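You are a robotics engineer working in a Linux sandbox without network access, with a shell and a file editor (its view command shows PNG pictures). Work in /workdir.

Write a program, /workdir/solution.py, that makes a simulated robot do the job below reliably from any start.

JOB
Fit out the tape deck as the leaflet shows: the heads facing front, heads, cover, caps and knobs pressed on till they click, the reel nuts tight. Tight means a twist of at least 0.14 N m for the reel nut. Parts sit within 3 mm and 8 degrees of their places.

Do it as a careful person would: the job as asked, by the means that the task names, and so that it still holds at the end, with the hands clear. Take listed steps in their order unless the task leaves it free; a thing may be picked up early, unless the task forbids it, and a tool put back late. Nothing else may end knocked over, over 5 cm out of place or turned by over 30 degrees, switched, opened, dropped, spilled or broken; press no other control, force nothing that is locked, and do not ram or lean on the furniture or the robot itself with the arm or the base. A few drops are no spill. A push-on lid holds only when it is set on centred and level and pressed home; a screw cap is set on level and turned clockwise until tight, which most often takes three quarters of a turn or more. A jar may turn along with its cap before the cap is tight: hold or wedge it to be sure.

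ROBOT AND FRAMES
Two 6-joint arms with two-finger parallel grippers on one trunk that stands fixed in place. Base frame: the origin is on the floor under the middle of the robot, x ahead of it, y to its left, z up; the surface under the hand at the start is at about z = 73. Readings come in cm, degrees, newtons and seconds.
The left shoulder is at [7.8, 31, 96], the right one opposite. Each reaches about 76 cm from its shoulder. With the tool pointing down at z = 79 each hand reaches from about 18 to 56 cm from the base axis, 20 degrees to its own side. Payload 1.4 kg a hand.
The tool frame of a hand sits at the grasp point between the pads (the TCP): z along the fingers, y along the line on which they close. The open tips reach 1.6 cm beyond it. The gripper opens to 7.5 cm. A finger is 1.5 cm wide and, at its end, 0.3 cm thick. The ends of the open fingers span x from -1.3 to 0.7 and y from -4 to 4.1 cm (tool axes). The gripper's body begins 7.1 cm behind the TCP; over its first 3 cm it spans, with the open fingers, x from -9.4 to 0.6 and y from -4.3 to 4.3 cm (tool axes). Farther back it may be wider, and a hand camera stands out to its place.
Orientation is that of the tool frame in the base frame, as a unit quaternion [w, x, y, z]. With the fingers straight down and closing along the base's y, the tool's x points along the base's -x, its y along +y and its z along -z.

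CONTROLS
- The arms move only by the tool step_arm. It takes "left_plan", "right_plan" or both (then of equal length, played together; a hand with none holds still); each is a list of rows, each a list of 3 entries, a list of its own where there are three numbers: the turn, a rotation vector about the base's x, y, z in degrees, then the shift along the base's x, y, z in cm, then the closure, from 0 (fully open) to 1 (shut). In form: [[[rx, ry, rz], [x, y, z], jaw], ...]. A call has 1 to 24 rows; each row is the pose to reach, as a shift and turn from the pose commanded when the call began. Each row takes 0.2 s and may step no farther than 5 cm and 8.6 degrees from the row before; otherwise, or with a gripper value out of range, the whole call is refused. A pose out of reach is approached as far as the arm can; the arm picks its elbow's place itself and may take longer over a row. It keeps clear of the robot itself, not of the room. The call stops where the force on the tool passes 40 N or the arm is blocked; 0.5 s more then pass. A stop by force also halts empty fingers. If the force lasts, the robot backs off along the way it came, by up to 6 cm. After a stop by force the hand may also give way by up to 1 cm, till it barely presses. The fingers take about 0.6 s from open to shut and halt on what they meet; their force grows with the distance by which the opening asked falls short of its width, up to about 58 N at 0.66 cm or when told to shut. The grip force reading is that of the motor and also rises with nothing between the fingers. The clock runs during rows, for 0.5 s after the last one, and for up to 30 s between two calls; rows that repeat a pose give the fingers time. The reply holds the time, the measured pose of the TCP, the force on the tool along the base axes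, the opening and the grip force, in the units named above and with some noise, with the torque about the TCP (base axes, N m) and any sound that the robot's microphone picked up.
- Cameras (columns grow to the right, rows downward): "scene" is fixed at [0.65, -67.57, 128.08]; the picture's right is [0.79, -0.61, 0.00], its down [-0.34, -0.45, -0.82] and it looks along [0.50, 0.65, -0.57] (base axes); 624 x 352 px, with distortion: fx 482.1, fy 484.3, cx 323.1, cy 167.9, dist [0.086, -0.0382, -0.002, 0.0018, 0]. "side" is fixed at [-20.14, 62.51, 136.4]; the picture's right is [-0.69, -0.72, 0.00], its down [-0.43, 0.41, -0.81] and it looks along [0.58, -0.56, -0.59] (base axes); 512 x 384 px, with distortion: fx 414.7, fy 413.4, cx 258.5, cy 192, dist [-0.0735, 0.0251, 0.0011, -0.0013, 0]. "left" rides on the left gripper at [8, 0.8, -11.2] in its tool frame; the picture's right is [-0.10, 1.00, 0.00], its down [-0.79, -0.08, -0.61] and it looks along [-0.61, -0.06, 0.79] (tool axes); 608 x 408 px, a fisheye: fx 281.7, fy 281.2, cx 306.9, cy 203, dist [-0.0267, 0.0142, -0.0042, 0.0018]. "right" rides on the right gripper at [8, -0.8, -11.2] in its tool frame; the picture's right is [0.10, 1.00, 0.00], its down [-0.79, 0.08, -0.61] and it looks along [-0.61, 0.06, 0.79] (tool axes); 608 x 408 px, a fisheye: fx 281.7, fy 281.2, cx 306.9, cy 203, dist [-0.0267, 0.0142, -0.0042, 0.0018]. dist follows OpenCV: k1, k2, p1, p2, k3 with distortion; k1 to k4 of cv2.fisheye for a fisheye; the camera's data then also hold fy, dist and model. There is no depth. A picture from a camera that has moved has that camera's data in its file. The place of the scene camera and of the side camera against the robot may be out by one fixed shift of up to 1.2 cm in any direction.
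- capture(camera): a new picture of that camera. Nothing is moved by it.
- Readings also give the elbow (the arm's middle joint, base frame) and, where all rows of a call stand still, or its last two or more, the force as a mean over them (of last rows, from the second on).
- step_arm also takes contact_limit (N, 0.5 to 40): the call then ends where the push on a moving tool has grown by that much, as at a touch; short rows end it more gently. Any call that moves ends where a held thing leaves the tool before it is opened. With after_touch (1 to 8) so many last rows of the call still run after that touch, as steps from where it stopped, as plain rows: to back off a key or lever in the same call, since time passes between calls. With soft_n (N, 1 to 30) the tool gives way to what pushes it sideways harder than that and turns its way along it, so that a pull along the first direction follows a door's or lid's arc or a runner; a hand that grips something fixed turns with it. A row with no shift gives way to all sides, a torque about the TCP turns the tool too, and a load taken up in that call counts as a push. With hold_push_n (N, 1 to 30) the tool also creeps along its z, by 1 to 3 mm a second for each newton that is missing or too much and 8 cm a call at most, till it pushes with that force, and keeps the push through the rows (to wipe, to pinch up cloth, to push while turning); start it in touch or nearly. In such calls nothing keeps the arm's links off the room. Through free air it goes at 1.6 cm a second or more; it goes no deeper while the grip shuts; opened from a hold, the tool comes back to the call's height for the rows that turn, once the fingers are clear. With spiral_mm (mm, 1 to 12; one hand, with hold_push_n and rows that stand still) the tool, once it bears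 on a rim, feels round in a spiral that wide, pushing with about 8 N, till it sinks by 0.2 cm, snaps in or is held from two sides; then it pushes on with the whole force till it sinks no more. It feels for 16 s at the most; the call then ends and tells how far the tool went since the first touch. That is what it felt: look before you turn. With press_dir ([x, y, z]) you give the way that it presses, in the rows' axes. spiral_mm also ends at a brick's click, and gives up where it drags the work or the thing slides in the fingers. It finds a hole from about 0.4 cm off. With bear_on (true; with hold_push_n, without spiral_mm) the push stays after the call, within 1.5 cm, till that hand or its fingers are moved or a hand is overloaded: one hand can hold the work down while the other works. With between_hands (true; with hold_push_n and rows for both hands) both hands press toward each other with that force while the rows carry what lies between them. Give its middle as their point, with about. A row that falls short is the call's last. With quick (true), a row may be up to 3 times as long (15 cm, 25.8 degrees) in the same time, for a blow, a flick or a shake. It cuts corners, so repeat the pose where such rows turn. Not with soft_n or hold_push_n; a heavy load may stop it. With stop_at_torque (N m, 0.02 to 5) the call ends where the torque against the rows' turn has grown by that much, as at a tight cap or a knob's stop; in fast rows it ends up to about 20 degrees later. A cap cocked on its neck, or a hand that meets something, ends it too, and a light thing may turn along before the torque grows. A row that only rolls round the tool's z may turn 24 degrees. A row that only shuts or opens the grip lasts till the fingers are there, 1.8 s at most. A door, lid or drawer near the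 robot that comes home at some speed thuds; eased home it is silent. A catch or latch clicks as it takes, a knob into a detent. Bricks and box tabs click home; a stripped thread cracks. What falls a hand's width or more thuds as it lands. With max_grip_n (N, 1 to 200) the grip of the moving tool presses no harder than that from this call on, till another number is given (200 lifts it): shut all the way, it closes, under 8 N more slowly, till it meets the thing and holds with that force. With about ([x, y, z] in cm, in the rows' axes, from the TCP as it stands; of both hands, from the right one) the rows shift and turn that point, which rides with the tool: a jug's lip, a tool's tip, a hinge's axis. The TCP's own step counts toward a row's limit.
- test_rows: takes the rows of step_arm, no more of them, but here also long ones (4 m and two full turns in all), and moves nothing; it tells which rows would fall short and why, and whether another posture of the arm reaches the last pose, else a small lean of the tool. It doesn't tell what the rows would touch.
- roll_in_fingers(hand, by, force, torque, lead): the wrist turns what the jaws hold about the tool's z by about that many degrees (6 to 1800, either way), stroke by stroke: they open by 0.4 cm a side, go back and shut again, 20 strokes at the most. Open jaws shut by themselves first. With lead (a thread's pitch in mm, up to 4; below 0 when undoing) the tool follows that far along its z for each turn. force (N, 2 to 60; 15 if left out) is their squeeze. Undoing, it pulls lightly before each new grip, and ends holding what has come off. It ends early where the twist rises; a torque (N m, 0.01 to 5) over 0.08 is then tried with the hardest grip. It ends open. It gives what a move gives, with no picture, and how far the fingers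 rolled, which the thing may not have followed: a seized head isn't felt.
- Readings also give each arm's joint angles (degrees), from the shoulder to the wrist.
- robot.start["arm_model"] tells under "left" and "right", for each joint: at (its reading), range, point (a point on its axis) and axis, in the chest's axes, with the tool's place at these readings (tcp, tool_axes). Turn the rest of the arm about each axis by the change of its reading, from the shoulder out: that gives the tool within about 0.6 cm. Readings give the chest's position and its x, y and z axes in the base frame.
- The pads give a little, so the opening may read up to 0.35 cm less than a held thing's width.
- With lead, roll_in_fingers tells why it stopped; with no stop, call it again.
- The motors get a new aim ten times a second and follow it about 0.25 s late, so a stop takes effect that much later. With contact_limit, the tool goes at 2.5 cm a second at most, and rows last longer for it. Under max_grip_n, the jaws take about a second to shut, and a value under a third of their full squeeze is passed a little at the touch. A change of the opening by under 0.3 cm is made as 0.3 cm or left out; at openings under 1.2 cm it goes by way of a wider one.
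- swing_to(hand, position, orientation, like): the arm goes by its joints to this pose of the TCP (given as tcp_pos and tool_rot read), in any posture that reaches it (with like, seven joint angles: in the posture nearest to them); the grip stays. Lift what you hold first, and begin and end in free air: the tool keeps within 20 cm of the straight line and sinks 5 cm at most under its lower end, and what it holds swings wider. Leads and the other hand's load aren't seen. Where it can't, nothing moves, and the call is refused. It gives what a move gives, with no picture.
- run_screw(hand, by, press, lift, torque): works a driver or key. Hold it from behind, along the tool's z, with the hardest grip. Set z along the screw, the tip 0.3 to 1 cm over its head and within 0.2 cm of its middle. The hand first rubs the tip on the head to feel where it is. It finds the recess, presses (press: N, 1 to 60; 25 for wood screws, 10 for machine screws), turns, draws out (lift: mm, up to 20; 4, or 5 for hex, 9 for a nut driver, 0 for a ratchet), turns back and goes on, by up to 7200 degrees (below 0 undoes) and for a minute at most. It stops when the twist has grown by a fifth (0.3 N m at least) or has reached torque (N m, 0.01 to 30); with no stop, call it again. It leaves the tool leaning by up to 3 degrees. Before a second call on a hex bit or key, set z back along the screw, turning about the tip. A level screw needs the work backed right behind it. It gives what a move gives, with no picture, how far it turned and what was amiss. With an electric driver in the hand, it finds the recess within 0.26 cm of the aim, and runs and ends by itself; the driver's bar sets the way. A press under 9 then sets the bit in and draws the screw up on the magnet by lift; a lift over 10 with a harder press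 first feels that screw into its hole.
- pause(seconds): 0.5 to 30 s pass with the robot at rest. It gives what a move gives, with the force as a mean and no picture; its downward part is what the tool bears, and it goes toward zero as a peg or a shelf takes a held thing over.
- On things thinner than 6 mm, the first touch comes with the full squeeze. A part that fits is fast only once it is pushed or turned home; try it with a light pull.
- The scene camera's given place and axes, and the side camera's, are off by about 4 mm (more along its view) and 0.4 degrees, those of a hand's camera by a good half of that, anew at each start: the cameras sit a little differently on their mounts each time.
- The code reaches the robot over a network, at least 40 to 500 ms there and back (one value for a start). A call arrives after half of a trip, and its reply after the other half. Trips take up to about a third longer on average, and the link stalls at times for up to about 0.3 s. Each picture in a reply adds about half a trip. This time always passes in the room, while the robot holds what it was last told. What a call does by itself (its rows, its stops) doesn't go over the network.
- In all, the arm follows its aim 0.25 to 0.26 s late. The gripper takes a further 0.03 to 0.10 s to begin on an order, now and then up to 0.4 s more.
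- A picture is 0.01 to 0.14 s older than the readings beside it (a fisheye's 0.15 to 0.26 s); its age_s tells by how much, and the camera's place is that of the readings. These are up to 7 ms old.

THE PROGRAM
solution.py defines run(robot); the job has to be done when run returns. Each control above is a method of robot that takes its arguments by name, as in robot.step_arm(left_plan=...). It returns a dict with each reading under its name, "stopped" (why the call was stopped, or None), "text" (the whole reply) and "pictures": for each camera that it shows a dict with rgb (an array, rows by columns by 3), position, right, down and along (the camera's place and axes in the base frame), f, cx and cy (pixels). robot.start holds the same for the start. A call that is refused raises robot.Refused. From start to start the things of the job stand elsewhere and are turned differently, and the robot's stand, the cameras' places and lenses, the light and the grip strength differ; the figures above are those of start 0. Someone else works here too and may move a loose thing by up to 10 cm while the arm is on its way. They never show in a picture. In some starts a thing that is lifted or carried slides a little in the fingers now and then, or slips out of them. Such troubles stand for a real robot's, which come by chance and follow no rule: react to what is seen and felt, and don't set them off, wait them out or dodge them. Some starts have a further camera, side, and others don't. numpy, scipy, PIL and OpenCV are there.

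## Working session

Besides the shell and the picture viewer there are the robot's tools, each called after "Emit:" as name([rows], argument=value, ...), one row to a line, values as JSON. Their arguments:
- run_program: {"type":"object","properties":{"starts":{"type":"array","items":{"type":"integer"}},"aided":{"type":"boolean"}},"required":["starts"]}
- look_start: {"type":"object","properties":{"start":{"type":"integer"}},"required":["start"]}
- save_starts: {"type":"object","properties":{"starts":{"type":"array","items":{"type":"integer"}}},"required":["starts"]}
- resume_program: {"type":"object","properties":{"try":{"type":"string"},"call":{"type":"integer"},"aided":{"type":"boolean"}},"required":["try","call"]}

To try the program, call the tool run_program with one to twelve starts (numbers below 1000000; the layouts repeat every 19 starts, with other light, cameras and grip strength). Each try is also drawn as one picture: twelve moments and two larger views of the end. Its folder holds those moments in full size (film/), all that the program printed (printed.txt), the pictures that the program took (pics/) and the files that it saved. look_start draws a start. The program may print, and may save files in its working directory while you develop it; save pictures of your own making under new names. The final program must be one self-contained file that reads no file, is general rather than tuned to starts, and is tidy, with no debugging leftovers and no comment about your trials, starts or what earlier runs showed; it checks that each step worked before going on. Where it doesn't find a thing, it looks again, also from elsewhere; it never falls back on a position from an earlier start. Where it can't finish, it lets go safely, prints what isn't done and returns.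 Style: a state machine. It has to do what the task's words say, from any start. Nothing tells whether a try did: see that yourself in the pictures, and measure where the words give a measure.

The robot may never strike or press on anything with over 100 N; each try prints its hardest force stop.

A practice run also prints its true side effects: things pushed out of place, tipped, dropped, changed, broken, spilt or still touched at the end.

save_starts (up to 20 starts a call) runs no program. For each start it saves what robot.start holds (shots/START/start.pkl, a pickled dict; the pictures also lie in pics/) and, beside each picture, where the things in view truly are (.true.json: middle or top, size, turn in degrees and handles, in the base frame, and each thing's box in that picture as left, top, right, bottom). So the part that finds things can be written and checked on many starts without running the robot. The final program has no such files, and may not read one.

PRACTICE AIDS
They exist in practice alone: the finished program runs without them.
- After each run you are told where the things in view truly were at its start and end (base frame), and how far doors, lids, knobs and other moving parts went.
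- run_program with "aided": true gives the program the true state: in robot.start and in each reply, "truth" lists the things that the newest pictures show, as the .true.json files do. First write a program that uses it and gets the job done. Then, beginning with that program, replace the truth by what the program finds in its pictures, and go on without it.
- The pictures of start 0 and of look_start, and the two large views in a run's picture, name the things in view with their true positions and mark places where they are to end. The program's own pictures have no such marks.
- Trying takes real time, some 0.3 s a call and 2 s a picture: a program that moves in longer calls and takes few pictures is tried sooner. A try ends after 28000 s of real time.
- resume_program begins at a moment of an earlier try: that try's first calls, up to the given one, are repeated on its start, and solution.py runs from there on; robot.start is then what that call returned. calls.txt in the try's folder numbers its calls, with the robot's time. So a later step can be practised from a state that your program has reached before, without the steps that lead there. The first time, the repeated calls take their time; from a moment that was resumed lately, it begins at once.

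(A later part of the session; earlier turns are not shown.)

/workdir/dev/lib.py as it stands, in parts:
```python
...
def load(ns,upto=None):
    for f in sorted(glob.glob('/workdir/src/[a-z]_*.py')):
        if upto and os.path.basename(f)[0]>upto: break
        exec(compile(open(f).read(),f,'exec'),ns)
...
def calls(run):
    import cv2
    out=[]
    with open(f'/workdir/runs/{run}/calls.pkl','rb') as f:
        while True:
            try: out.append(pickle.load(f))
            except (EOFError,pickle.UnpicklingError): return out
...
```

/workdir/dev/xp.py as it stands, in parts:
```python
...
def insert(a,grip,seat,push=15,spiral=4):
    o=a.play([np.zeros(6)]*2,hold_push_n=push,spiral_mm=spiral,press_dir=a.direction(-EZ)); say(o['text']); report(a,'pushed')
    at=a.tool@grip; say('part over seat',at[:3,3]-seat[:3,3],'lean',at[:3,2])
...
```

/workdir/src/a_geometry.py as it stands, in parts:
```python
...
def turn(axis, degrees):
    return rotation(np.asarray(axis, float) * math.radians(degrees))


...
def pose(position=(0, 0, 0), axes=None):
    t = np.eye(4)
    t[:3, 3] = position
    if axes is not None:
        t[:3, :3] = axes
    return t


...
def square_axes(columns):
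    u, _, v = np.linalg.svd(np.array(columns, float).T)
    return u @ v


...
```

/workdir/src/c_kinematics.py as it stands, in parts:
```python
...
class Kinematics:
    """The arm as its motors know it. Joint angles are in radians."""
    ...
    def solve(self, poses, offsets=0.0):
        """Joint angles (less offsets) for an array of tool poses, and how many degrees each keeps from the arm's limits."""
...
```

```bash
cd /workdir && cat > dev/reelik.py <<'EOF'
import sys; sys.path.insert(0,'/workdir/dev')
from lib import *; load(globals(),'g')
st=calls('010_start0')[0][2]
K={s:Kinematics(st['arm_model'][s],pose(st['chest position'],square_axes(st['chest axes']))) for s in ('left','right')}
def level_axes(direction,down,sg):
    z=turn(EZ,direction)@turn(EY,down)@EX; x=turn(EZ,direction)@EY*sg; return np.c_[x,np.cross(z,x),z]
lay=[]
for s in range(19):
    j=json.load(open(f'/workdir/shots/{s}/pics/000_scene.true.json'))['things']; d=[t for t in j if t['name']=='tape deck'][0]; lay.append((d['centre'][0],d['centre'][1],d['yaw']))
print(lay)
H=list(range(-100,101,10))
def row(side,c,down,sg):
    P=np.array([pose(c-5.4*turn(EZ,h)@EX,level_axes(h,down,sg)) for h in H]); q,r=K[side].solve(P)
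    return ''.join('#' if x>6 else '+' if x>2 else '-' if x>0 else '.' for x in r)
print('heading (base) -100..100;  pick down 6 | 12 | 20 | 30 || place down 0 | 4')
for s,(x,y,yaw) in enumerate(lay):
    for side,sg in (('left',-1),('right',1)):
        c=np.array([x+8,y-sg*35.5,77.7]); t=np.array([x,y,81.4])+turn(EZ,yaw)@(sg*8.5,5,0)
        print('%2d'%s,side[0],'%3.0f %3.0f'%(x,y),*[row(side,c,d,sg) for d in (6,12,20,30)],'||',*[row(side,t,d,sg) for d in (0,4)])
EOF
python dev/reelik.py
```

```text
[(44.4, 7.7, -90.0), (49.4, 7.7, -90.0), (44.4, 7.7, -90.0), (54.4, -7.3, -90.0), (54.4, 7.7, -90.0), (54.4, -2.3, -90.0), (44.4, 7.7, -90.0), (54.4, -7.3, -90.0), (38.9, 6.6, 1.0), (54.4, -7.3, -90.0), (47.4, -1.8, -90.0), (49.4, 12.7, -90.0), (38.8, 0.5, 177.0), (44.4, 7.7, -90.0), (44.4, 7.7, -90.0), (54.4, 12.7, -90.0), (54.4, -2.3, -90.0), (59.4, 2.7, -90.0), (49.4, 12.7, -90.0)]
heading (base) -100..100;  pick down 6 | 12 | 20 | 30 || place down 0 | 4
 0 l  44   8 .....+##+............ .....####+......+.... .....######-..++..... .....##########...... || ...-................. ..+##................
 0 r  44   8 ..............+#+.... ......+......+####... .......#....######... ........+++#######+.. || ..................##. ........#-.......###.
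 1 l  49   8 .....+###-......#-... .....#####+....#+.... .....##########+..... .....##########...... || ...#+................ ..+##+........+......
 1 r  49   8 .....#.......-###.... ......#-....-####.... .......##++#######... .......-##########... || .......++.......+##+. ........#+.....+####.
 2 l  44   8 .....+##+............ .....####+......+.... .....######-..++..... .....##########...... || ...-................. ..+##................
 2 r  44   8 ..............+#+.... ......+......+####... .......#....######... ........+++#######+.. || ..................##. ........#-.......###.
 3 l  54  -7 ....####-.....##..... ....#####+-.+##...... ....##########....... ....#########+....... || .+###+-....+##....... .+#####+--+###.......
 3 r  54  -7 ...-#+....-####+..... ....+##+++#####...... .....+#########...... ......#########...... || ......+........+##... ......##......+###+..
 4 l  54   8 .....+####-....+#+... ......#####+++##+.... ......#########+..... ......#########...... || ...##+........--..... ..+###+......##......
 4 r  54   8 .....##.....-####.... ......##+--+#####.... .......##########.... .......+#########.... || .......##+....-####+. .......###+--+######.
 5 l  54  -2 ....+###+.....+#-.... ....+#####+--+#+..... .....#########+...... .....#########....... || ..###+......-#+...... ..####+....+##.......
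 5 r  54  -2 ....##.....+####..... .....##+--+#####..... ......##########..... ......+#########..... || ......#-.......+##+.. ......+#+.....+###+..
 6 l  44   8 .....+##+............ .....####+......+.... .....######-..++..... .....##########...... || ...-................. ..+##................
 6 r  44   8 ..............+#+.... ......+......+####... .......#....######... ........+++#######+.. || ..................##. ........#-.......###.
 7 l  54  -7 ....####-.....##..... ....#####+-.+##...... ....##########....... ....#########+....... || .+###+-....+##....... .+#####+--+###.......
 7 r  54  -7 ...-#+....-####+..... ....+##+++#####...... .....+#########...... ......#########...... || ......+........+##... ......##......+###+..
 8 l  39   7 ......+#............. .....####............ ....+#####.....+..... ....######++---...... || ...........++........ .++.........#+.......
 8 r  39   7 ...............#+.... ..............####... .............#####-.. ...........-+######.. || ........-#+......+### .........##+....+####
 9 l  54  -7 ....####-.....##..... ....#####+-.+##...... ....##########....... ....#########+....... || .+###+-....+##....... .+#####+--+###.......
 9 r  54  -7 ...-#+....-####+..... ....+##+++#####...... .....+#########...... ......#########...... || ......+........+##... ......##......+###+..
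10 l  47  -2 ....+##+.......-..... ....####+.....--..... ....######+..#+...... ....##########....... || ..#+................. .+###.......++.......
10 r  47  -2 ....#........##+..... .....#......####..... ......#+.-#######.... ......+##########.... || .................++.. .......#........##+..
11 l  49  13 ......####......+#... ......#####-...+#.... ......##########-.... ......#########+..... || ...-+................ ...+##........+......
11 r  49  13 ......#.......+##+... .......#.....#####... .......+##+#######... ........##########... || .......-#+......+###- ........##+-..-+####.
12 l  39   0 .....+#.............. ....####............. ....#####............ ...######+-.......... || +#+.........+........ +###.......#.........
12 r  39   0 ..............#+..... .............####.... ............#####+... ..........-+######... || ..................... ........-..........#+
13 l  44   8 .....+##+............ .....####+......+.... .....######-..++..... .....##########...... || ...-................. ..+##................
13 r  44   8 ..............+#+.... ......+......+####... .......#....######... ........+++#######+.. || ..................##. ........#-.......###.
14 l  44   8 .....+##+............ .....####+......+.... .....######-..++..... .....##########...... || ...-................. ..+##................
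14 r  44   8 ..............+#+.... ......+......+####... .......#....######... ........+++#######+.. || ..................##. ........#-.......###.
15 l  54  13 ......#####-...+##... ......###########.... ......##########-.... ......+########+..... || ...+##.........+..... ...+###.......#-.....
15 r  54  13 .....-#+.....####+... ......+##--+######... .......+#########.... ........#########.... || .......+##+---+####.. .......-###########+.
16 l  54  -2 ....+###+.....+#-.... ....+#####+--+#+..... .....#########+...... .....#########....... || ..###+......-#+...... ..####+....+##.......
16 r  54  -2 ....##.....+####..... .....##+--+#####..... ......##########..... ......+#########..... || ......#-.......+##+.. ......+#+.....+###+..
17 l  59   3 .....######+++###.... ......##########..... ......#########-..... ......########+...... || ...####-....+##...... ...#####+-++###......
17 r  59   3 ....+##++-+#####..... .....+##########..... ......+#########..... .......#########..... || ......+##+-.-+####... ......-####+#######..
18 l  49  13 ......####......+#... ......#####-...+#.... ......##########-.... ......#########+..... || ...-+................ ...+##........+......
18 r  49  13 ......#.......+##+... .......#.....#####... .......+##+#######... ........##########... || .......-#+......+###- ........##+-..-+####.
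```

```bash
cd /workdir; ls; wc -l src/*.py dev/*.py
```

```text
dev
pics
runs
shots
solution.py
src
start0
v
    93 src/a_geometry.py
    96 src/b_shapes.py
    72 src/c_kinematics.py
   177 src/d_pictures.py
   111 src/e_scene.py
   244 src/f_calibration.py
   129 src/g_arm.py
    36 dev/ba0.py
    48 dev/ba1.py
    16 dev/ba2.py
    25 dev/base.py
     9 dev/dbg.py
    33 dev/dims.py
    57 dev/dims2.py
    19 dev/dims3.py
    12 dev/dims4.py
    21 dev/fing.py
    10 dev/fing2.py
    21 dev/fing3.py
    23 dev/fing4.py
    34 dev/fing5.py
    24 dev/fric.py
    13 dev/fric2.py
    17 dev/fric3.py
    70 dev/geo.py
    27 dev/km.py
    20 dev/km2.py
    24 dev/km3.py
     7 dev/layouts.py
    36 dev/lib.py
    11 dev/mont.py
    19 dev/reelik.py
    32 dev/t_find.py
   107 dev/vis0.py
   112 dev/xp.py
    34 dev/zoom.py
    14 dev/zoom2.py
  1853 total
```

```bash
cd /workdir; cat src/a_geometry.py src/b_shapes.py src/c_kinematics.py
```

```text
import copy
import functools
import itertools
import math
from dataclasses import dataclass, field

import cv2
import numpy as np
from scipy.spatial import ConvexHull
from scipy.spatial.transform import Rotation

# Lengths are in cm and angles in degrees unless a name says otherwise; poses are 4 x 4 matrices.

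# ---------------------------------------------------------------------------------------------- geometry

EX, EY, EZ = np.eye(3)


def unit(v):
    return v / (np.linalg.norm(v, axis=-1, keepdims=True) + 1e-12)


def rotation(vector):
    """The rotation matrix of a rotation vector in radians."""
    return cv2.Rodrigues(np.array(vector, float))[0]


def turn(axis, degrees):
    return rotation(np.asarray(axis, float) * math.radians(degrees))


def rotation_vector(matrix):
    return Rotation.from_matrix(matrix).as_rotvec()


def angle_between(a, b):
    return math.degrees(math.acos(np.clip(unit(a) @ unit(b), -1, 1)))


def align(a, b):
    """The least rotation that takes the direction a to b."""
    return turn(unit(np.cross(a, b)), angle_between(a, b))


def heading(v):
    return math.degrees(math.atan2(v[1], v[0]))


def wrap(degrees):
    return (degrees + 180) % 360 - 180


def pose(position=(0, 0, 0), axes=None):
    t = np.eye(4)
    t[:3, 3] = position
    if axes is not None:
        t[:3, :3] = axes
    return t


def inverse(t):
    return pose(-t[:3, :3].T @ t[:3, 3], t[:3, :3].T)


def apply(t, points):
    return np.asarray(points, float) @ t[:3, :3].T + t[:3, 3]


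def moved(t, shift=(0, 0, 0), spin=(0, 0, 0), about=None):
    """The pose t, turned by spin (radians, world axes) about a point or its own origin, then shifted."""
    about = t[:3, 3] if about is None else np.asarray(about, float)
    r = rotation(spin)
    return pose(r @ (t[:3, 3] - about) + about + shift, r @ t[:3, :3])


def difference(a, b):
    """The shift and the rotation vector (radians) that take the pose b to a."""
    return np.r_[a[:3, 3] - b[:3, 3], rotation_vector(a[:3, :3] @ b[:3, :3].T)]


def square_axes(columns):
    u, _, v = np.linalg.svd(np.array(columns, float).T)
    return u @ v


def spread(low, high, step):
    """Evenly spaced values from low to high, about a step apart."""
    return np.linspace(low, high, max(2, int(round(abs(high - low) / step)) + 1))


def grid(*axes):
    """All combinations of the values along the axes, as an array whose last index picks the axis."""
    return np.stack(np.meshgrid(*axes, indexing='ij'), axis=-1)


# ---------------------------------------------------------------------------------------------- shapes

class Solid:
    """A convex body, given by its corners."""

    def __init__(self, corners):
        self.corners = np.reshape(corners, (-1, 3)).astype(float)
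        planes = np.unique(ConvexHull(self.corners).equations.round(5), axis=0)
        self.normals, self.offsets = planes[:, :3], planes[:, 3]


def segment(a, b, step):
    """Points along a straight edge, each with the edge's direction: an array of rows of six."""
    a, b = np.array(a, float), np.array(b, float)
    count = max(1, int(round(np.linalg.norm(b - a) / step)))
    points = a + np.outer((np.arange(count) + 0.5) / count, b - a)
    return np.c_[points, np.tile(unit(b - a), (count, 1))]


def circle(radius, z, step, x=0.0, y=0.0):
    a = np.linspace(0, 2 * np.pi, max(12, int(2 * np.pi * radius / step)), endpoint=False)
    return np.c_[x + radius * np.cos(a), y + radius * np.sin(a), z + 0 * a, -np.sin(a), np.cos(a), 0 * a]


def rectangle(x0, x1, y0, y1, z, step):
    corners = [(x0, y0, z), (x1, y0, z), (x1, y1, z), (x0, y1, z)]
    return np.vstack([segment(a, b, step) for a, b in zip(corners, corners[1:] + corners[:1])])


def placed(t, edges):
    """Edge points and their directions, carried along by a pose."""
    return np.c_[apply(t, edges[:, :3]), edges[:, 3:6] @ t[:3, :3].T, edges[:, 6:]]


def block(x0, x1, y0, y1, z0, z1):
    return Solid(grid((x0, x1), (y0, y1), (z0, z1)))


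def drum(radius, z0, z1, x=0.0, y=0.0):
    return Solid([circle(radius, z, radius * 0.39, x, y)[:, :3] for z in (z0, z1)])


class Body:
    """A union of convex solids, with points spread over its skin."""

    def __init__(self, solids, skin):
        self.solids = solids
        corners = np.vstack([s.corners for s in solids])
        self.skin = np.vstack([corners, skin])
        self.low, self.high = corners.min(0), corners.max(0)
        self.centre = (self.low + self.high) / 2
        self.radius = np.linalg.norm(corners - self.centre, axis=1).max()
        self.normals, self.offsets = np.vstack([s.normals for s in solids]), np.concatenate([s.offsets for s in solids])
        self.firsts = np.cumsum([0] + [len(s.offsets) for s in solids[:-1]])

    def hides(self, eye, points, margin):
        """Whether the body, grown by a margin, stands between the eye and each point."""
        slope = (points - eye) @ self.normals.T + 1e-9
        crossing = (margin - self.normals @ eye - self.offsets) / slope
        entry = np.maximum.reduceat(np.where(slope < 0, crossing, 0), self.firsts, axis=1)
        leaving = np.minimum.reduceat(np.where(slope > 0, crossing, 1), self.firsts, axis=1)
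        return (entry < leaving.clip(max=1)).any(1)

    def distances(self, points):
        """How far each point lies outside each solid (a lower bound); below zero inside."""
        return np.maximum.reduceat(points @ self.normals.T + self.offsets, self.firsts, axis=1)


class Shape(Body):
    """A thing made of upright drums (radius, bottom, top[, x, y]) and blocks (ranges of x, y and z)."""

    def __init__(self, drums=(), blocks=(), rings=(), step=0.25):
        self.drums = [(*d, 0.0, 0.0)[:5] for d in drums]
        self.step = step
        edges = [circle(r, z, step, x, y) for r, z0, z1, x, y in self.drums for z in (z0, z1)]
        for x0, x1, y0, y1, z0, z1 in blocks:
            edges += [rectangle(x0, x1, y0, y1, z, step) for z in (z0, z1)]
            edges += [segment((x, y, z0), (x, y, z1), step) for x in (x0, x1) for y in (y0, y1)]
        waists = [circle(r, z, 0.5, x, y) for r, z0, z1, x, y in self.drums for z in spread(z0, z1, 0.6)[1:-1]]
        super().__init__([drum(*d) for d in self.drums] + [block(*b) for b in blocks], np.vstack(edges + waists)[::2, :3])
        self.edges = np.vstack(edges + [circle(r, z, step) for r, z in rings])

    def outline(self, eye):
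        """The edges and flanks that show from an eye point (all in the shape's own frame)."""
        edges = [self.edges]
        for radius, z0, z1, x, y in self.drums:
            toward = np.array([eye[0] - x, eye[1] - y, 0.0])
            if np.linalg.norm(toward) > 2 * radius:
                angle = math.degrees(math.acos(radius / np.linalg.norm(toward)))
                for side in (-1, 1):
                    foot = (x, y, 0) + radius * turn(EZ, side * angle) @ unit(toward)
                    edges.append(segment(foot + z0 * EZ, foot + z1 * EZ, self.step))
        edges = np.vstack(edges)
        return edges[~self.hides(eye, edges[:, :3], -0.02)]


# ---------------------------------------------------------------------------------------------- kinematics

JOINTS = [0, 1, 3, 4, 5, 6]  # the readings hold a seventh, fixed joint
LINK_MASSES = np.array([1.2, 1.0, 0.4, 0.35, 0.8])  # kg; rough, they only shape the sag


def turns(axis, angles):
    """Rotation matrices about one axis, for an array of angles in radians."""
    return Rotation.from_rotvec(np.outer(angles, axis)).as_matrix()


def signed_angles(a, b, axis):
    """The angles (radians) about an axis that take the directions a to b."""
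    return np.arctan2(np.cross(a, b) @ axis, np.sum(a * b, axis=-1) - (a @ axis) * (b @ axis))


class Kinematics:
    """The arm as its motors know it. Joint angles are in radians."""

    def __init__(self, model, chest):
        self.rest = np.radians(np.array(model['at'])[JOINTS])
        self.limits = np.radians(np.array(model['range'])[JOINTS])
        self.points = apply(chest, np.array(model['point'])[JOINTS])
        self.axes = unit(np.array(model['axis'])[JOINTS] @ chest[:3, :3].T)
        self.tool = chest @ pose(model['tcp'], square_axes(model['tool_axes']))
        self.wrist = self.points[5] + self.axes[5] * ((self.points[4] - self.points[5]) @ self.axes[5])

    def forward(self, q):
        """The tool's pose, and a point on and the direction of each joint's axis."""
        t, points, axes = np.eye(4), [], []
        for point, axis, angle in zip(self.points, self.axes, q - self.rest):
            points.append(apply(t, point))
            axes.append(t[:3, :3] @ axis)
            r = rotation(axis * angle)
            t = t @ pose(point - r @ point, r)
        return t @ self.tool, np.array(points), np.array(axes)

    def solve(self, poses, offsets=0.0):
        """Joint angles (less offsets) for an array of tool poses, and how many degrees each keeps from the arm's limits."""
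        poses = np.reshape(poses, (-1, 4, 4))
        (up, pitch, _, _, yaw, roll), (base, shoulder, elbow, forearm_end, _, _) = self.axes, self.points
        change = poses[:, :3, :3] @ self.tool[:3, :3].T
        wrist = poses[:, :3, 3] + change @ (self.wrist - self.tool[:3, 3])
        q1 = signed_angles(self.wrist - base, wrist - base, up)
        back = turns(up, -q1)
        wrist, change = base + np.einsum('nij,nj->ni', back, wrist - base), back @ change
        pointing = change @ roll
        q5 = (np.arcsin(np.clip(pointing @ pitch, -1, 1)) - np.arcsin(roll @ pitch)) * np.sign(np.cross(yaw, roll) @ pitch)
        yawed = turns(yaw, q5)
        lean = signed_angles(yawed @ roll, pointing, pitch)
        leaned = turns(pitch, lean)
        q6 = signed_angles(yaw, np.einsum('nji,nj->ni', leaned @ yawed, change @ yaw), roll)
        span = wrist - leaned @ (self.wrist - forearm_end) - shoulder
        upper, fore = elbow - shoulder, forearm_end - elbow
        bend = (np.sum(span ** 2, axis=1) - upper @ upper - fore @ fore) / (2 * np.linalg.norm(upper) * np.linalg.norm(fore))
        bend_at_rest = signed_angles(upper, fore, pitch)
        q3 = np.sign(bend_at_rest) * np.arccos(np.clip(bend, -1, 1)) - bend_at_rest
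        q2 = signed_angles(upper + turns(pitch, q3) @ fore, span, pitch)
        q = self.rest + np.c_[q1, q2, q3, lean - q2 - q3, q5, q6] - offsets
        q[:, 3:] = (q[:, 3:] - self.limits[3:].mean(1) + np.pi) % (2 * np.pi) - np.pi + self.limits[3:].mean(1)
        room = np.degrees(np.minimum(q - self.limits[:, 0], self.limits[:, 1] - q))
        room[:, 2] = (room[:, 2] - 15) / 2 - 100 * np.maximum(bend - 1, 0)
        return q, room.min(1)

    def gravity(self, tool, points, axes):
        """The torque (N m) of the arm's weight about each joint."""
        centres = np.array([points[1:3].mean(0), points[2:4].mean(0), points[3:5].mean(0), points[5],
                            apply(tool, (-3.5, 0, -10))])
        moments = np.cross(centres[None] - points[:, None], -EZ) * LINK_MASSES[:, None] * 0.0981
        return np.einsum('jkc,jc,jk->j', moments, axes, np.triu(np.ones((6, 6)))[:, 1:])
```

```bash
cd /workdir; cat src/d_pictures.py src/e_scene.py
```

```text
# ---------------------------------------------------------------------------------------------- pictures

def sample(image, pixels):
    """An image's values at fractional pixels, given in an array of any shape."""
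    flat = np.reshape(pixels, (-1, 2)).astype(np.float32)
    padded = np.vstack([flat, np.zeros((-len(flat) % 1024 + 1024, 2), np.float32)]).reshape(-1, 1024, 2)
    values = cv2.remap(image, padded, None, cv2.INTER_LINEAR).reshape(-1, *image.shape[2:])
    return values[:len(flat)].reshape(pixels.shape[:-1] + image.shape[2:])


class View:
    """A hand camera's picture, with the poses of the camera and the hand."""

    def __init__(self, picture, camera, tool, hand):
        self.camera, self.tool, self.hand = camera, tool, hand
        self.focal = np.array([picture['f'], picture['fy']])
        self.middle = np.array([picture['cx'], picture['cy']])
        self.lens = np.r_[picture['dist'][3::-1], 1.0]
        rgb = np.asarray(picture['rgb'])
        self.colour = cv2.GaussianBlur(rgb.astype(np.float32), (0, 0), 0.6)
        rows, columns = np.nonzero(cv2.blur(rgb.max(2), (5, 5)) > 25)
        rim = np.percentile(np.hypot(columns - self.middle[0], rows - self.middle[1]), 99.95)
        lit = np.zeros(rgb.shape[:2], np.uint8)
        cv2.circle(lit, tuple(int(c) for c in self.middle), int(rim) - 3, 1, -1)
        self.lit = cv2.erode(lit, np.ones((7, 7), np.uint8), borderValue=0)
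        self.grains = {}

    @property
    def eye(self):
        return self.camera[:3, 3]

    def in_hand(self):
        """The same view with the tool's frame for its world."""
        view = copy.copy(self)
        view.camera, view.tool = inverse(self.tool) @ self.camera, np.eye(4)
        return view

    def pixels(self, points):
        x = (points - self.eye) @ self.camera[:3, :3]
        off_axis = np.hypot(x[..., 0], x[..., 1]) + 1e-9
        angle = np.arctan2(off_axis, x[..., 2])
        return x[..., :2] * (angle * np.polyval(self.lens, np.minimum(angle, 1.5) ** 2) / off_axis)[..., None] * self.focal + self.middle

    def rays(self, pixels):
        m = (pixels - self.middle) / self.focal
        bent = np.linalg.norm(m, axis=-1, keepdims=True) + 1e-9
        angle = bent
        for _ in range(5):
            angle = bent / np.polyval(self.lens, np.minimum(angle, 1.5) ** 2)
        return np.concatenate([m * np.sin(angle) / bent, np.cos(angle)], axis=-1) @ self.camera[:3, :3].T

    def shows(self, points, things=(), margin=0.12):
        """Which points lie in the picture, hidden neither by the hand nor by one of the things."""
        shown = sample(self.lit, self.pixels(points)) > 0
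        bodies = [(self.hand, self.tool, margin)] + [(t.shape, t.pose, -0.03) for t in things]
        for shape, at, grown in bodies:
            back = inverse(at)
            eye, local = apply(back, self.eye), apply(back, points)
            rays = unit(local - eye)
            near = shown & (np.linalg.norm(np.cross(rays, shape.centre - eye), axis=1) < shape.radius + margin)
            if near.any():
                shown[near] = ~shape.hides(eye, local[near], grown)
        return shown

    def crossings(self, edges):
        """Where edges lie in the picture, and their directions there."""
        pixels = self.pixels(edges[:, :3])
        return pixels, unit(self.pixels(edges[:, :3] + 0.02 * edges[:, 3:6]) - pixels)

    def match(self, edges, reach):
        """Looks across each edge, so many pixels to either side, for its true place in the picture.

        Rows of six look for any change of colour. Rows of ten also name the mix of red, green and blue that is
        higher on the edge's left, and whether it is a thin line. Returns the normals of the planes through the
        eye in which the edges were found, and a weight for each, which is zero where there was none.
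        """
        pixels, along = self.crossings(edges)
        across = np.c_[along[:, 1], -along[:, 0]]
        steps = np.arange(-reach - 2.5, reach + 2.6, 0.5)
        line = pixels[:, None] + steps[:, None] * across[:, None]
        profile = sum(sample(self.colour, line + a * along[:, None]) for a in (-1, 0, 1)) / 3
        brightness = profile.mean((1, 2))[:, None] + 25
        if edges.shape[1] == 6:
            response = np.linalg.norm(profile[:, 6:-2] - profile[:, 2:-6], axis=2) / 1.7
        else:
            p = np.einsum('nkc,nc->nk', profile, edges[:, 6:9])
            response = np.where(edges[:, 9:] > 0, 1.4 * (2 * p[:, 4:-4] - p[:, :-8] - p[:, 8:]), p[:, 6:-2] - p[:, 2:-6])
        before, here, after = (response[:, k:k + response.shape[1] - 2] / brightness for k in range(3))
        steps = steps[5:-5]
        peaks = np.where((here >= before) & (here >= after) & (here > 0.05), np.minimum(here, 0.3) + 0.1 * here, 0)
        best = np.arange(len(edges)), np.argmax(peaks * np.exp(-0.5 * (steps / reach) ** 2), axis=1)
        shift = steps[best[1]] + 0.25 * (before - after)[best] / np.minimum((before - 2 * here + after)[best], -1e-6)
        found = pixels + shift.clip(-reach - 1, reach + 1)[:, None] * across
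        return unit(np.cross(self.rays(found), edges[:, 3:6])), np.minimum(1, peaks[best] / 0.15)

    def misfit(self, points, normals):
        """How many pixels points lie off their planes, and how that changes per cm of their motion."""
        offset = points - self.eye
        slope = normals * (self.focal[0] / np.linalg.norm(offset, axis=1))[:, None]
        return np.sum(slope * offset, axis=1), slope

    def grain(self, blur):
        """The direction of the picture's edges as a field of doubled angles, of length 0 (no edge) to 1."""
        if blur not in self.grains:
            image = np.sqrt(cv2.GaussianBlur(self.colour, (0, 0), 0.5) + 10)
            gx, gy = (cv2.Sobel(image, -1, *d, scale=1 / 8) for d in ((1, 0), (0, 1)))
            xx, yy, xy = (gx * gx).mean(2), (gy * gy).mean(2), (gx * gy).mean(2)
            doubled = np.dstack([yy - xx, -2 * xy]) / (xx + yy + 0.15 ** 2)[..., None]
            self.grains[blur] = cv2.GaussianBlur(doubled, (0, 0), blur) if blur else doubled
        return self.grains[blur]

    def support(self, edges, shifts, blur):
        """How well the picture bears out edges, summed over them, for each of several shifts of the whole."""
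        pixels, along = self.crossings(edges)
        middle = edges[:, :3].mean(0)
        pixels = pixels + (self.pixels(middle + shifts) - self.pixels(middle))[:, None]
        doubled = np.c_[along[:, 0] ** 2 - along[:, 1] ** 2, 2 * along[:, 0] * along[:, 1]]
        return np.einsum('snc,nc->s', sample(self.grain(blur), pixels), doubled)


def robust_weights(misfit, scale):
    return 1 / (1 + (misfit / scale) ** 2) ** 2 / scale ** 2


def seen_edges(shape, at, view, things):
    edges = placed(at, shape.outline(apply(inverse(at), view.eye)))
    return edges[view.shows(edges[:, :3], things)]


def support(shape, at, views, things=(), shifts=np.zeros((1, 3)), blur=0):
    """How well the views bear out a shape at a pose (0 to 1), for each shift. What is barely in sight gets little."""
    total, count = np.zeros(len(shifts)), 0
    for view in views:
        edges = seen_edges(shape, at, view, things)
        if len(edges):
            total += view.support(edges, shifts, blur)
            count += len(edges)
    return total / (count + 15)


def refine(shape, at, views, freedom, things=(), reaches=(2.5, 1.5, 1.5), expected=None):
    """Fits a shape's pose to its edges in the views.

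    The columns of freedom are the ways in which the pose may differ from the expected one: shifts and spins about
    the shape's middle, each of the size that is to be reckoned with.
    """
    expected = at if expected is None else expected
    pivot = apply(expected, shape.centre)

    def pose_at(amounts):
        motion = freedom @ amounts
        return moved(expected, motion[:3], motion[3:], pivot)

    amounts = np.linalg.pinv(freedom) @ np.r_[apply(at, shape.centre) - pivot, difference(at, expected)[3:]]
    for reach in reaches:
        at, matches = pose_at(amounts), []
        for view in views:
            edges = seen_edges(shape, at, view, things)
            if len(edges):
                matches.append((view, apply(inverse(at), edges[:, :3]), *view.match(edges, reach)))
        for scale in np.geomspace(max(0.5, reach / 2), 0.5, 4):
            at, information, pull = pose_at(amounts), np.eye(len(amounts)), -amounts
            for view, own, normals, weights in matches:
                points = apply(at, own)
                misfit, slope = view.misfit(points, normals)
                jacobian = np.c_[slope, np.cross(points - apply(at, shape.centre), slope)] @ freedom
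                weighted = jacobian.T * weights * robust_weights(misfit, scale) * 0.25
                information, pull = information + weighted @ jacobian, pull - weighted @ misfit
            amounts = amounts + np.linalg.solve(information, pull)
    return pose_at(amounts)


def freedom_of(shifts=(), spins=()):
    """The matrix for refine from shifts (cm) and spins (rotation vectors in degrees)."""
    return np.array([np.r_[s, 0, 0, 0] for s in shifts] + [np.r_[0, 0, 0, np.radians(s)] for s in spins]).T


# ---------------------------------------------------------------------------------------------- the things

# The world frame lies in the middle of the mat's top: x to the robot's right, y away from it, z up.
# The deck's frame lies in the middle of its plate: x to the right as seen from its front, y to its back.

MAT_HEIGHT = 73.9  # roughly, in the robot's base frame
MAT_INNER, MAT_OUTER = (42.38, 14.85), (42.92, 15.43)
TABLE_Z, PLATE_Z = -0.9, 5.0
PLATE = (17.0, 12.49)

SLOTS = [(-3.4, -5.2), (0.0, -5.2), (3.4, -5.2)]
CAPSTAN, PINCH_POST, GUIDE_POSTS = (9.4, -4.6), (9.4, -7.2), [(-14.0, -4.5), (14.2, -4.5)]
KNOB_POSTS = [(-5.0, -10.2), (-9.5, -10.2), (-14.0, -10.2)]
SPINDLES = [(-8.5, 5.0), (8.5, 5.0)]
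POSTS = [(CAPSTAN, 2.2), (PINCH_POST, 3.2)] + [(p, 3.2) for p in GUIDE_POSTS] + [(p, 1.5) for p in KNOB_POSTS]

DECK = Shape(drums=[d for p, top in POSTS for d in ((0.65, 0, 0.4, *p), (0.3, 0.4, top, *p))]
             + [d for p in SPINDLES for d in ((1.2, 0, 0.3, *p), (0.38, 0.3, 4.7, *p))]
             + [(0.25, 0, 1.8, x, -5.2) for x in (-6, 6)],
             blocks=[(-17.6, 17.6, -13.1, 13.1, -5, -0.05), (-5.05, 5.05, -6.2, -4.2, 0, 0.79),
                     (-0.7, 5.3, -11.5, -10.1, 0, 0.6)], step=0.5)
MAT = Shape(blocks=[(-MAT_OUTER[0], MAT_OUTER[0], -MAT_OUTER[1], MAT_OUTER[1], TABLE_Z, 0)], step=1.0)
HOLDER = Shape(blocks=[(-1.2, 1.2, -0.8, 0.8, 0, 1.0)])
HEAD = Shape(drums=[(0.93, 0.15, 1.8, 0, -0.26)], blocks=[(-0.98, 0.98, -0.78, 0.78, 0, 1.96), (-0.6, 0.6, -0.2, 0.2, -0.65, 0)])
COVER = Shape(blocks=[(-6.68, 6.68, -1.59, 1.59, 3.0, 3.29), (-6.68, 6.68, 1.3, 1.59, 0, 3.0),
                      (-6.68, -5.3, -1.59, 1.3, 0, 3.0), (5.3, 6.68, -1.59, 1.3, 0, 3.0)], step=0.5)
SLEEVE = Shape([(0.66, 0, 2.2)], rings=[(0.32, 2.2)])
PINCH_ROLLER = Shape([(1.49, 0.1, 1.6)], rings=[(0.66, 1.6), (0.31, 1.6)])
GUIDE_ROLLER = Shape([(1.17, 0, 0.15), (0.87, 0.15, 1.45), (1.17, 1.45, 1.6)], rings=[(0.33, 0), (0.33, 1.6)])
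CAP = Shape([(0.78, 0, 1.53)])
KNOB = Shape([(1.09, 0, 1.64)])
REEL_TABLE = Shape([(1.2, 0, 1.0), (2.7, 1.0, 1.6)], rings=[(0.42, 1.6)])
REEL = Shape([(6.3, 0, 0.1), (2.2, 0.1, 1.1), (6.3, 1.1, 1.2)], rings=[(2.16, 1.2), (0.42, 1.2)], step=0.6)
NUT = Shape([(1.07, 0, 0.5), (1.47, 0.5, 1.7)], rings=[(0.42, 1.7)])


@dataclass(eq=False)
class Thing:
    name: str
    shape: Body
    pose: np.ndarray


def marked(edges, mix, thin=False):
    """Edges with what View.match needs to tell them from others."""
    return np.c_[edges, np.tile([*mix, thin], (len(edges), 1))]


def mat_marks():
    (x, y), (outer_x, outer_y), bright = MAT_INNER, MAT_OUTER, np.ones(3) / 3
    lines = [segment((4.928 * k, -14, 0), (4.928 * k, 14, 0), 1.5) for k in range(-8, 9)]
    lines += [segment((-42, 4.812 * k, 0), (42, 4.812 * k, 0), 1.5) for k in range(-2, 3)]
    return (marked(rectangle(-x, x, -y, y, 0, 0.7), (-0.8, -0.2, 0.3)),
            marked(rectangle(-outer_x, outer_x, -outer_y, outer_y, 0, 0.7), (1, -0.5, 0)),
            marked(np.vstack(lines), bright, thin=True))


def deck_marks():
    (x, y), bright = PLATE, np.ones(3) / 3
    marks = [marked(rectangle(-x, x, -y, y, 0, 0.55), bright), marked(segment((-16, -3, 0), (16, -3, 0), 1), bright)]
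    marks += [marked(circle(6.58, 0, 0.8, *p), -bright, thin=True) for p in SPINDLES]
    marks += [marked(circle(1.19, 0.15, 0.6, *p), -bright) for p in SPINDLES]
    for (x, y), ink in zip(SLOTS, (-bright, (0, -0.6, -0.4), (-1, 0, 0))):
        marks.append(marked(rectangle(x - 1.51, x + 1.51, -8.41, -7.38, 0, 0.35), ink))
        marks.append(marked(rectangle(x - 0.63, x + 0.63, y - 0.23, y + 0.23, 0.8, 0.35), -bright))
    return np.vstack(marks)


MAT_RIM, MAT_EDGE, MAT_LINES = mat_marks()
DECK_MARKS = deck_marks()


# ---------------------------------------------------------------------------------------------- the hand

FULL_OPENING = 7.5
TIP = np.array([0.1, 0.0, 1.5])  # between the ends of the fingers, in the tool's frame
# A finger's cross-sections: z, the far end of its x range, and its inner and outer face beyond the opening's edge
FINGER = [(1.55, -0.45, 0.0, 0.3), (-1.2, -2.9, 0.08, 0.8), (-5.1, -6.4, 0.25, 2.45), (-7.1, -9.4, 0.25, 2.5)]
FINGER_NEAR = 0.7
FINGER_EDGES = [((-1.19, -0.02, 0.7), (-4.14, 0.16, -2.6)), ((0.68, 2.44, -5.1), (0.66, 1.13, -1.9)),
                ((0.68, 0.74, -0.9), (0.7, 0.39, 1.0)), ((0.6, 0.06, 1.42), (0.6, 0.24, 1.42))]


def ridges(solid, step):
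    """Points along all lines between a solid's corners, which include its edges."""
    return np.vstack([segment(a, b, step)[:, :3] for a, b in itertools.combinations(solid.corners, 2)])


def hand_at(opening, camera=False):
    """The fingers and the gripper's body in the tool's frame, if wanted with the motor and the camera on its stalk."""
    return hand_body(round(opening * 20) / 20, camera)


@functools.cache
def hand_body(opening, camera):
    def section(side, z, far, inner, outer):
        return grid((far, FINGER_NEAR), side * (opening / 2 + np.array([inner, outer])), (z,))

    solids = [Solid([section(side, *a), section(side, *b)]) for a, b in zip(FINGER, FINGER[1:]) for side in (-1, 1)]
    skin = np.vstack([ridges(s, 2.0) for s in solids])
    solids.append(block(-9.4, 0.7, -4.3, 4.3, -10.1, -6.3))
    if camera:
        solids += [drum(3.2, -20, -10.1, -4.4), block(-2, 7.5, -1.3, 1.3, -13.4, -11.9), block(7.4, 10.2, -2.0, 2.0, -13.7, -11.4)]
    return Body(solids, skin)


def finger_edges(opening):
    return np.vstack([segment(*(np.array(ends) + EY * opening / 2) * (1, side, 1), 0.15)
                      for ends in FINGER_EDGES for side in (-1, 1)])
```

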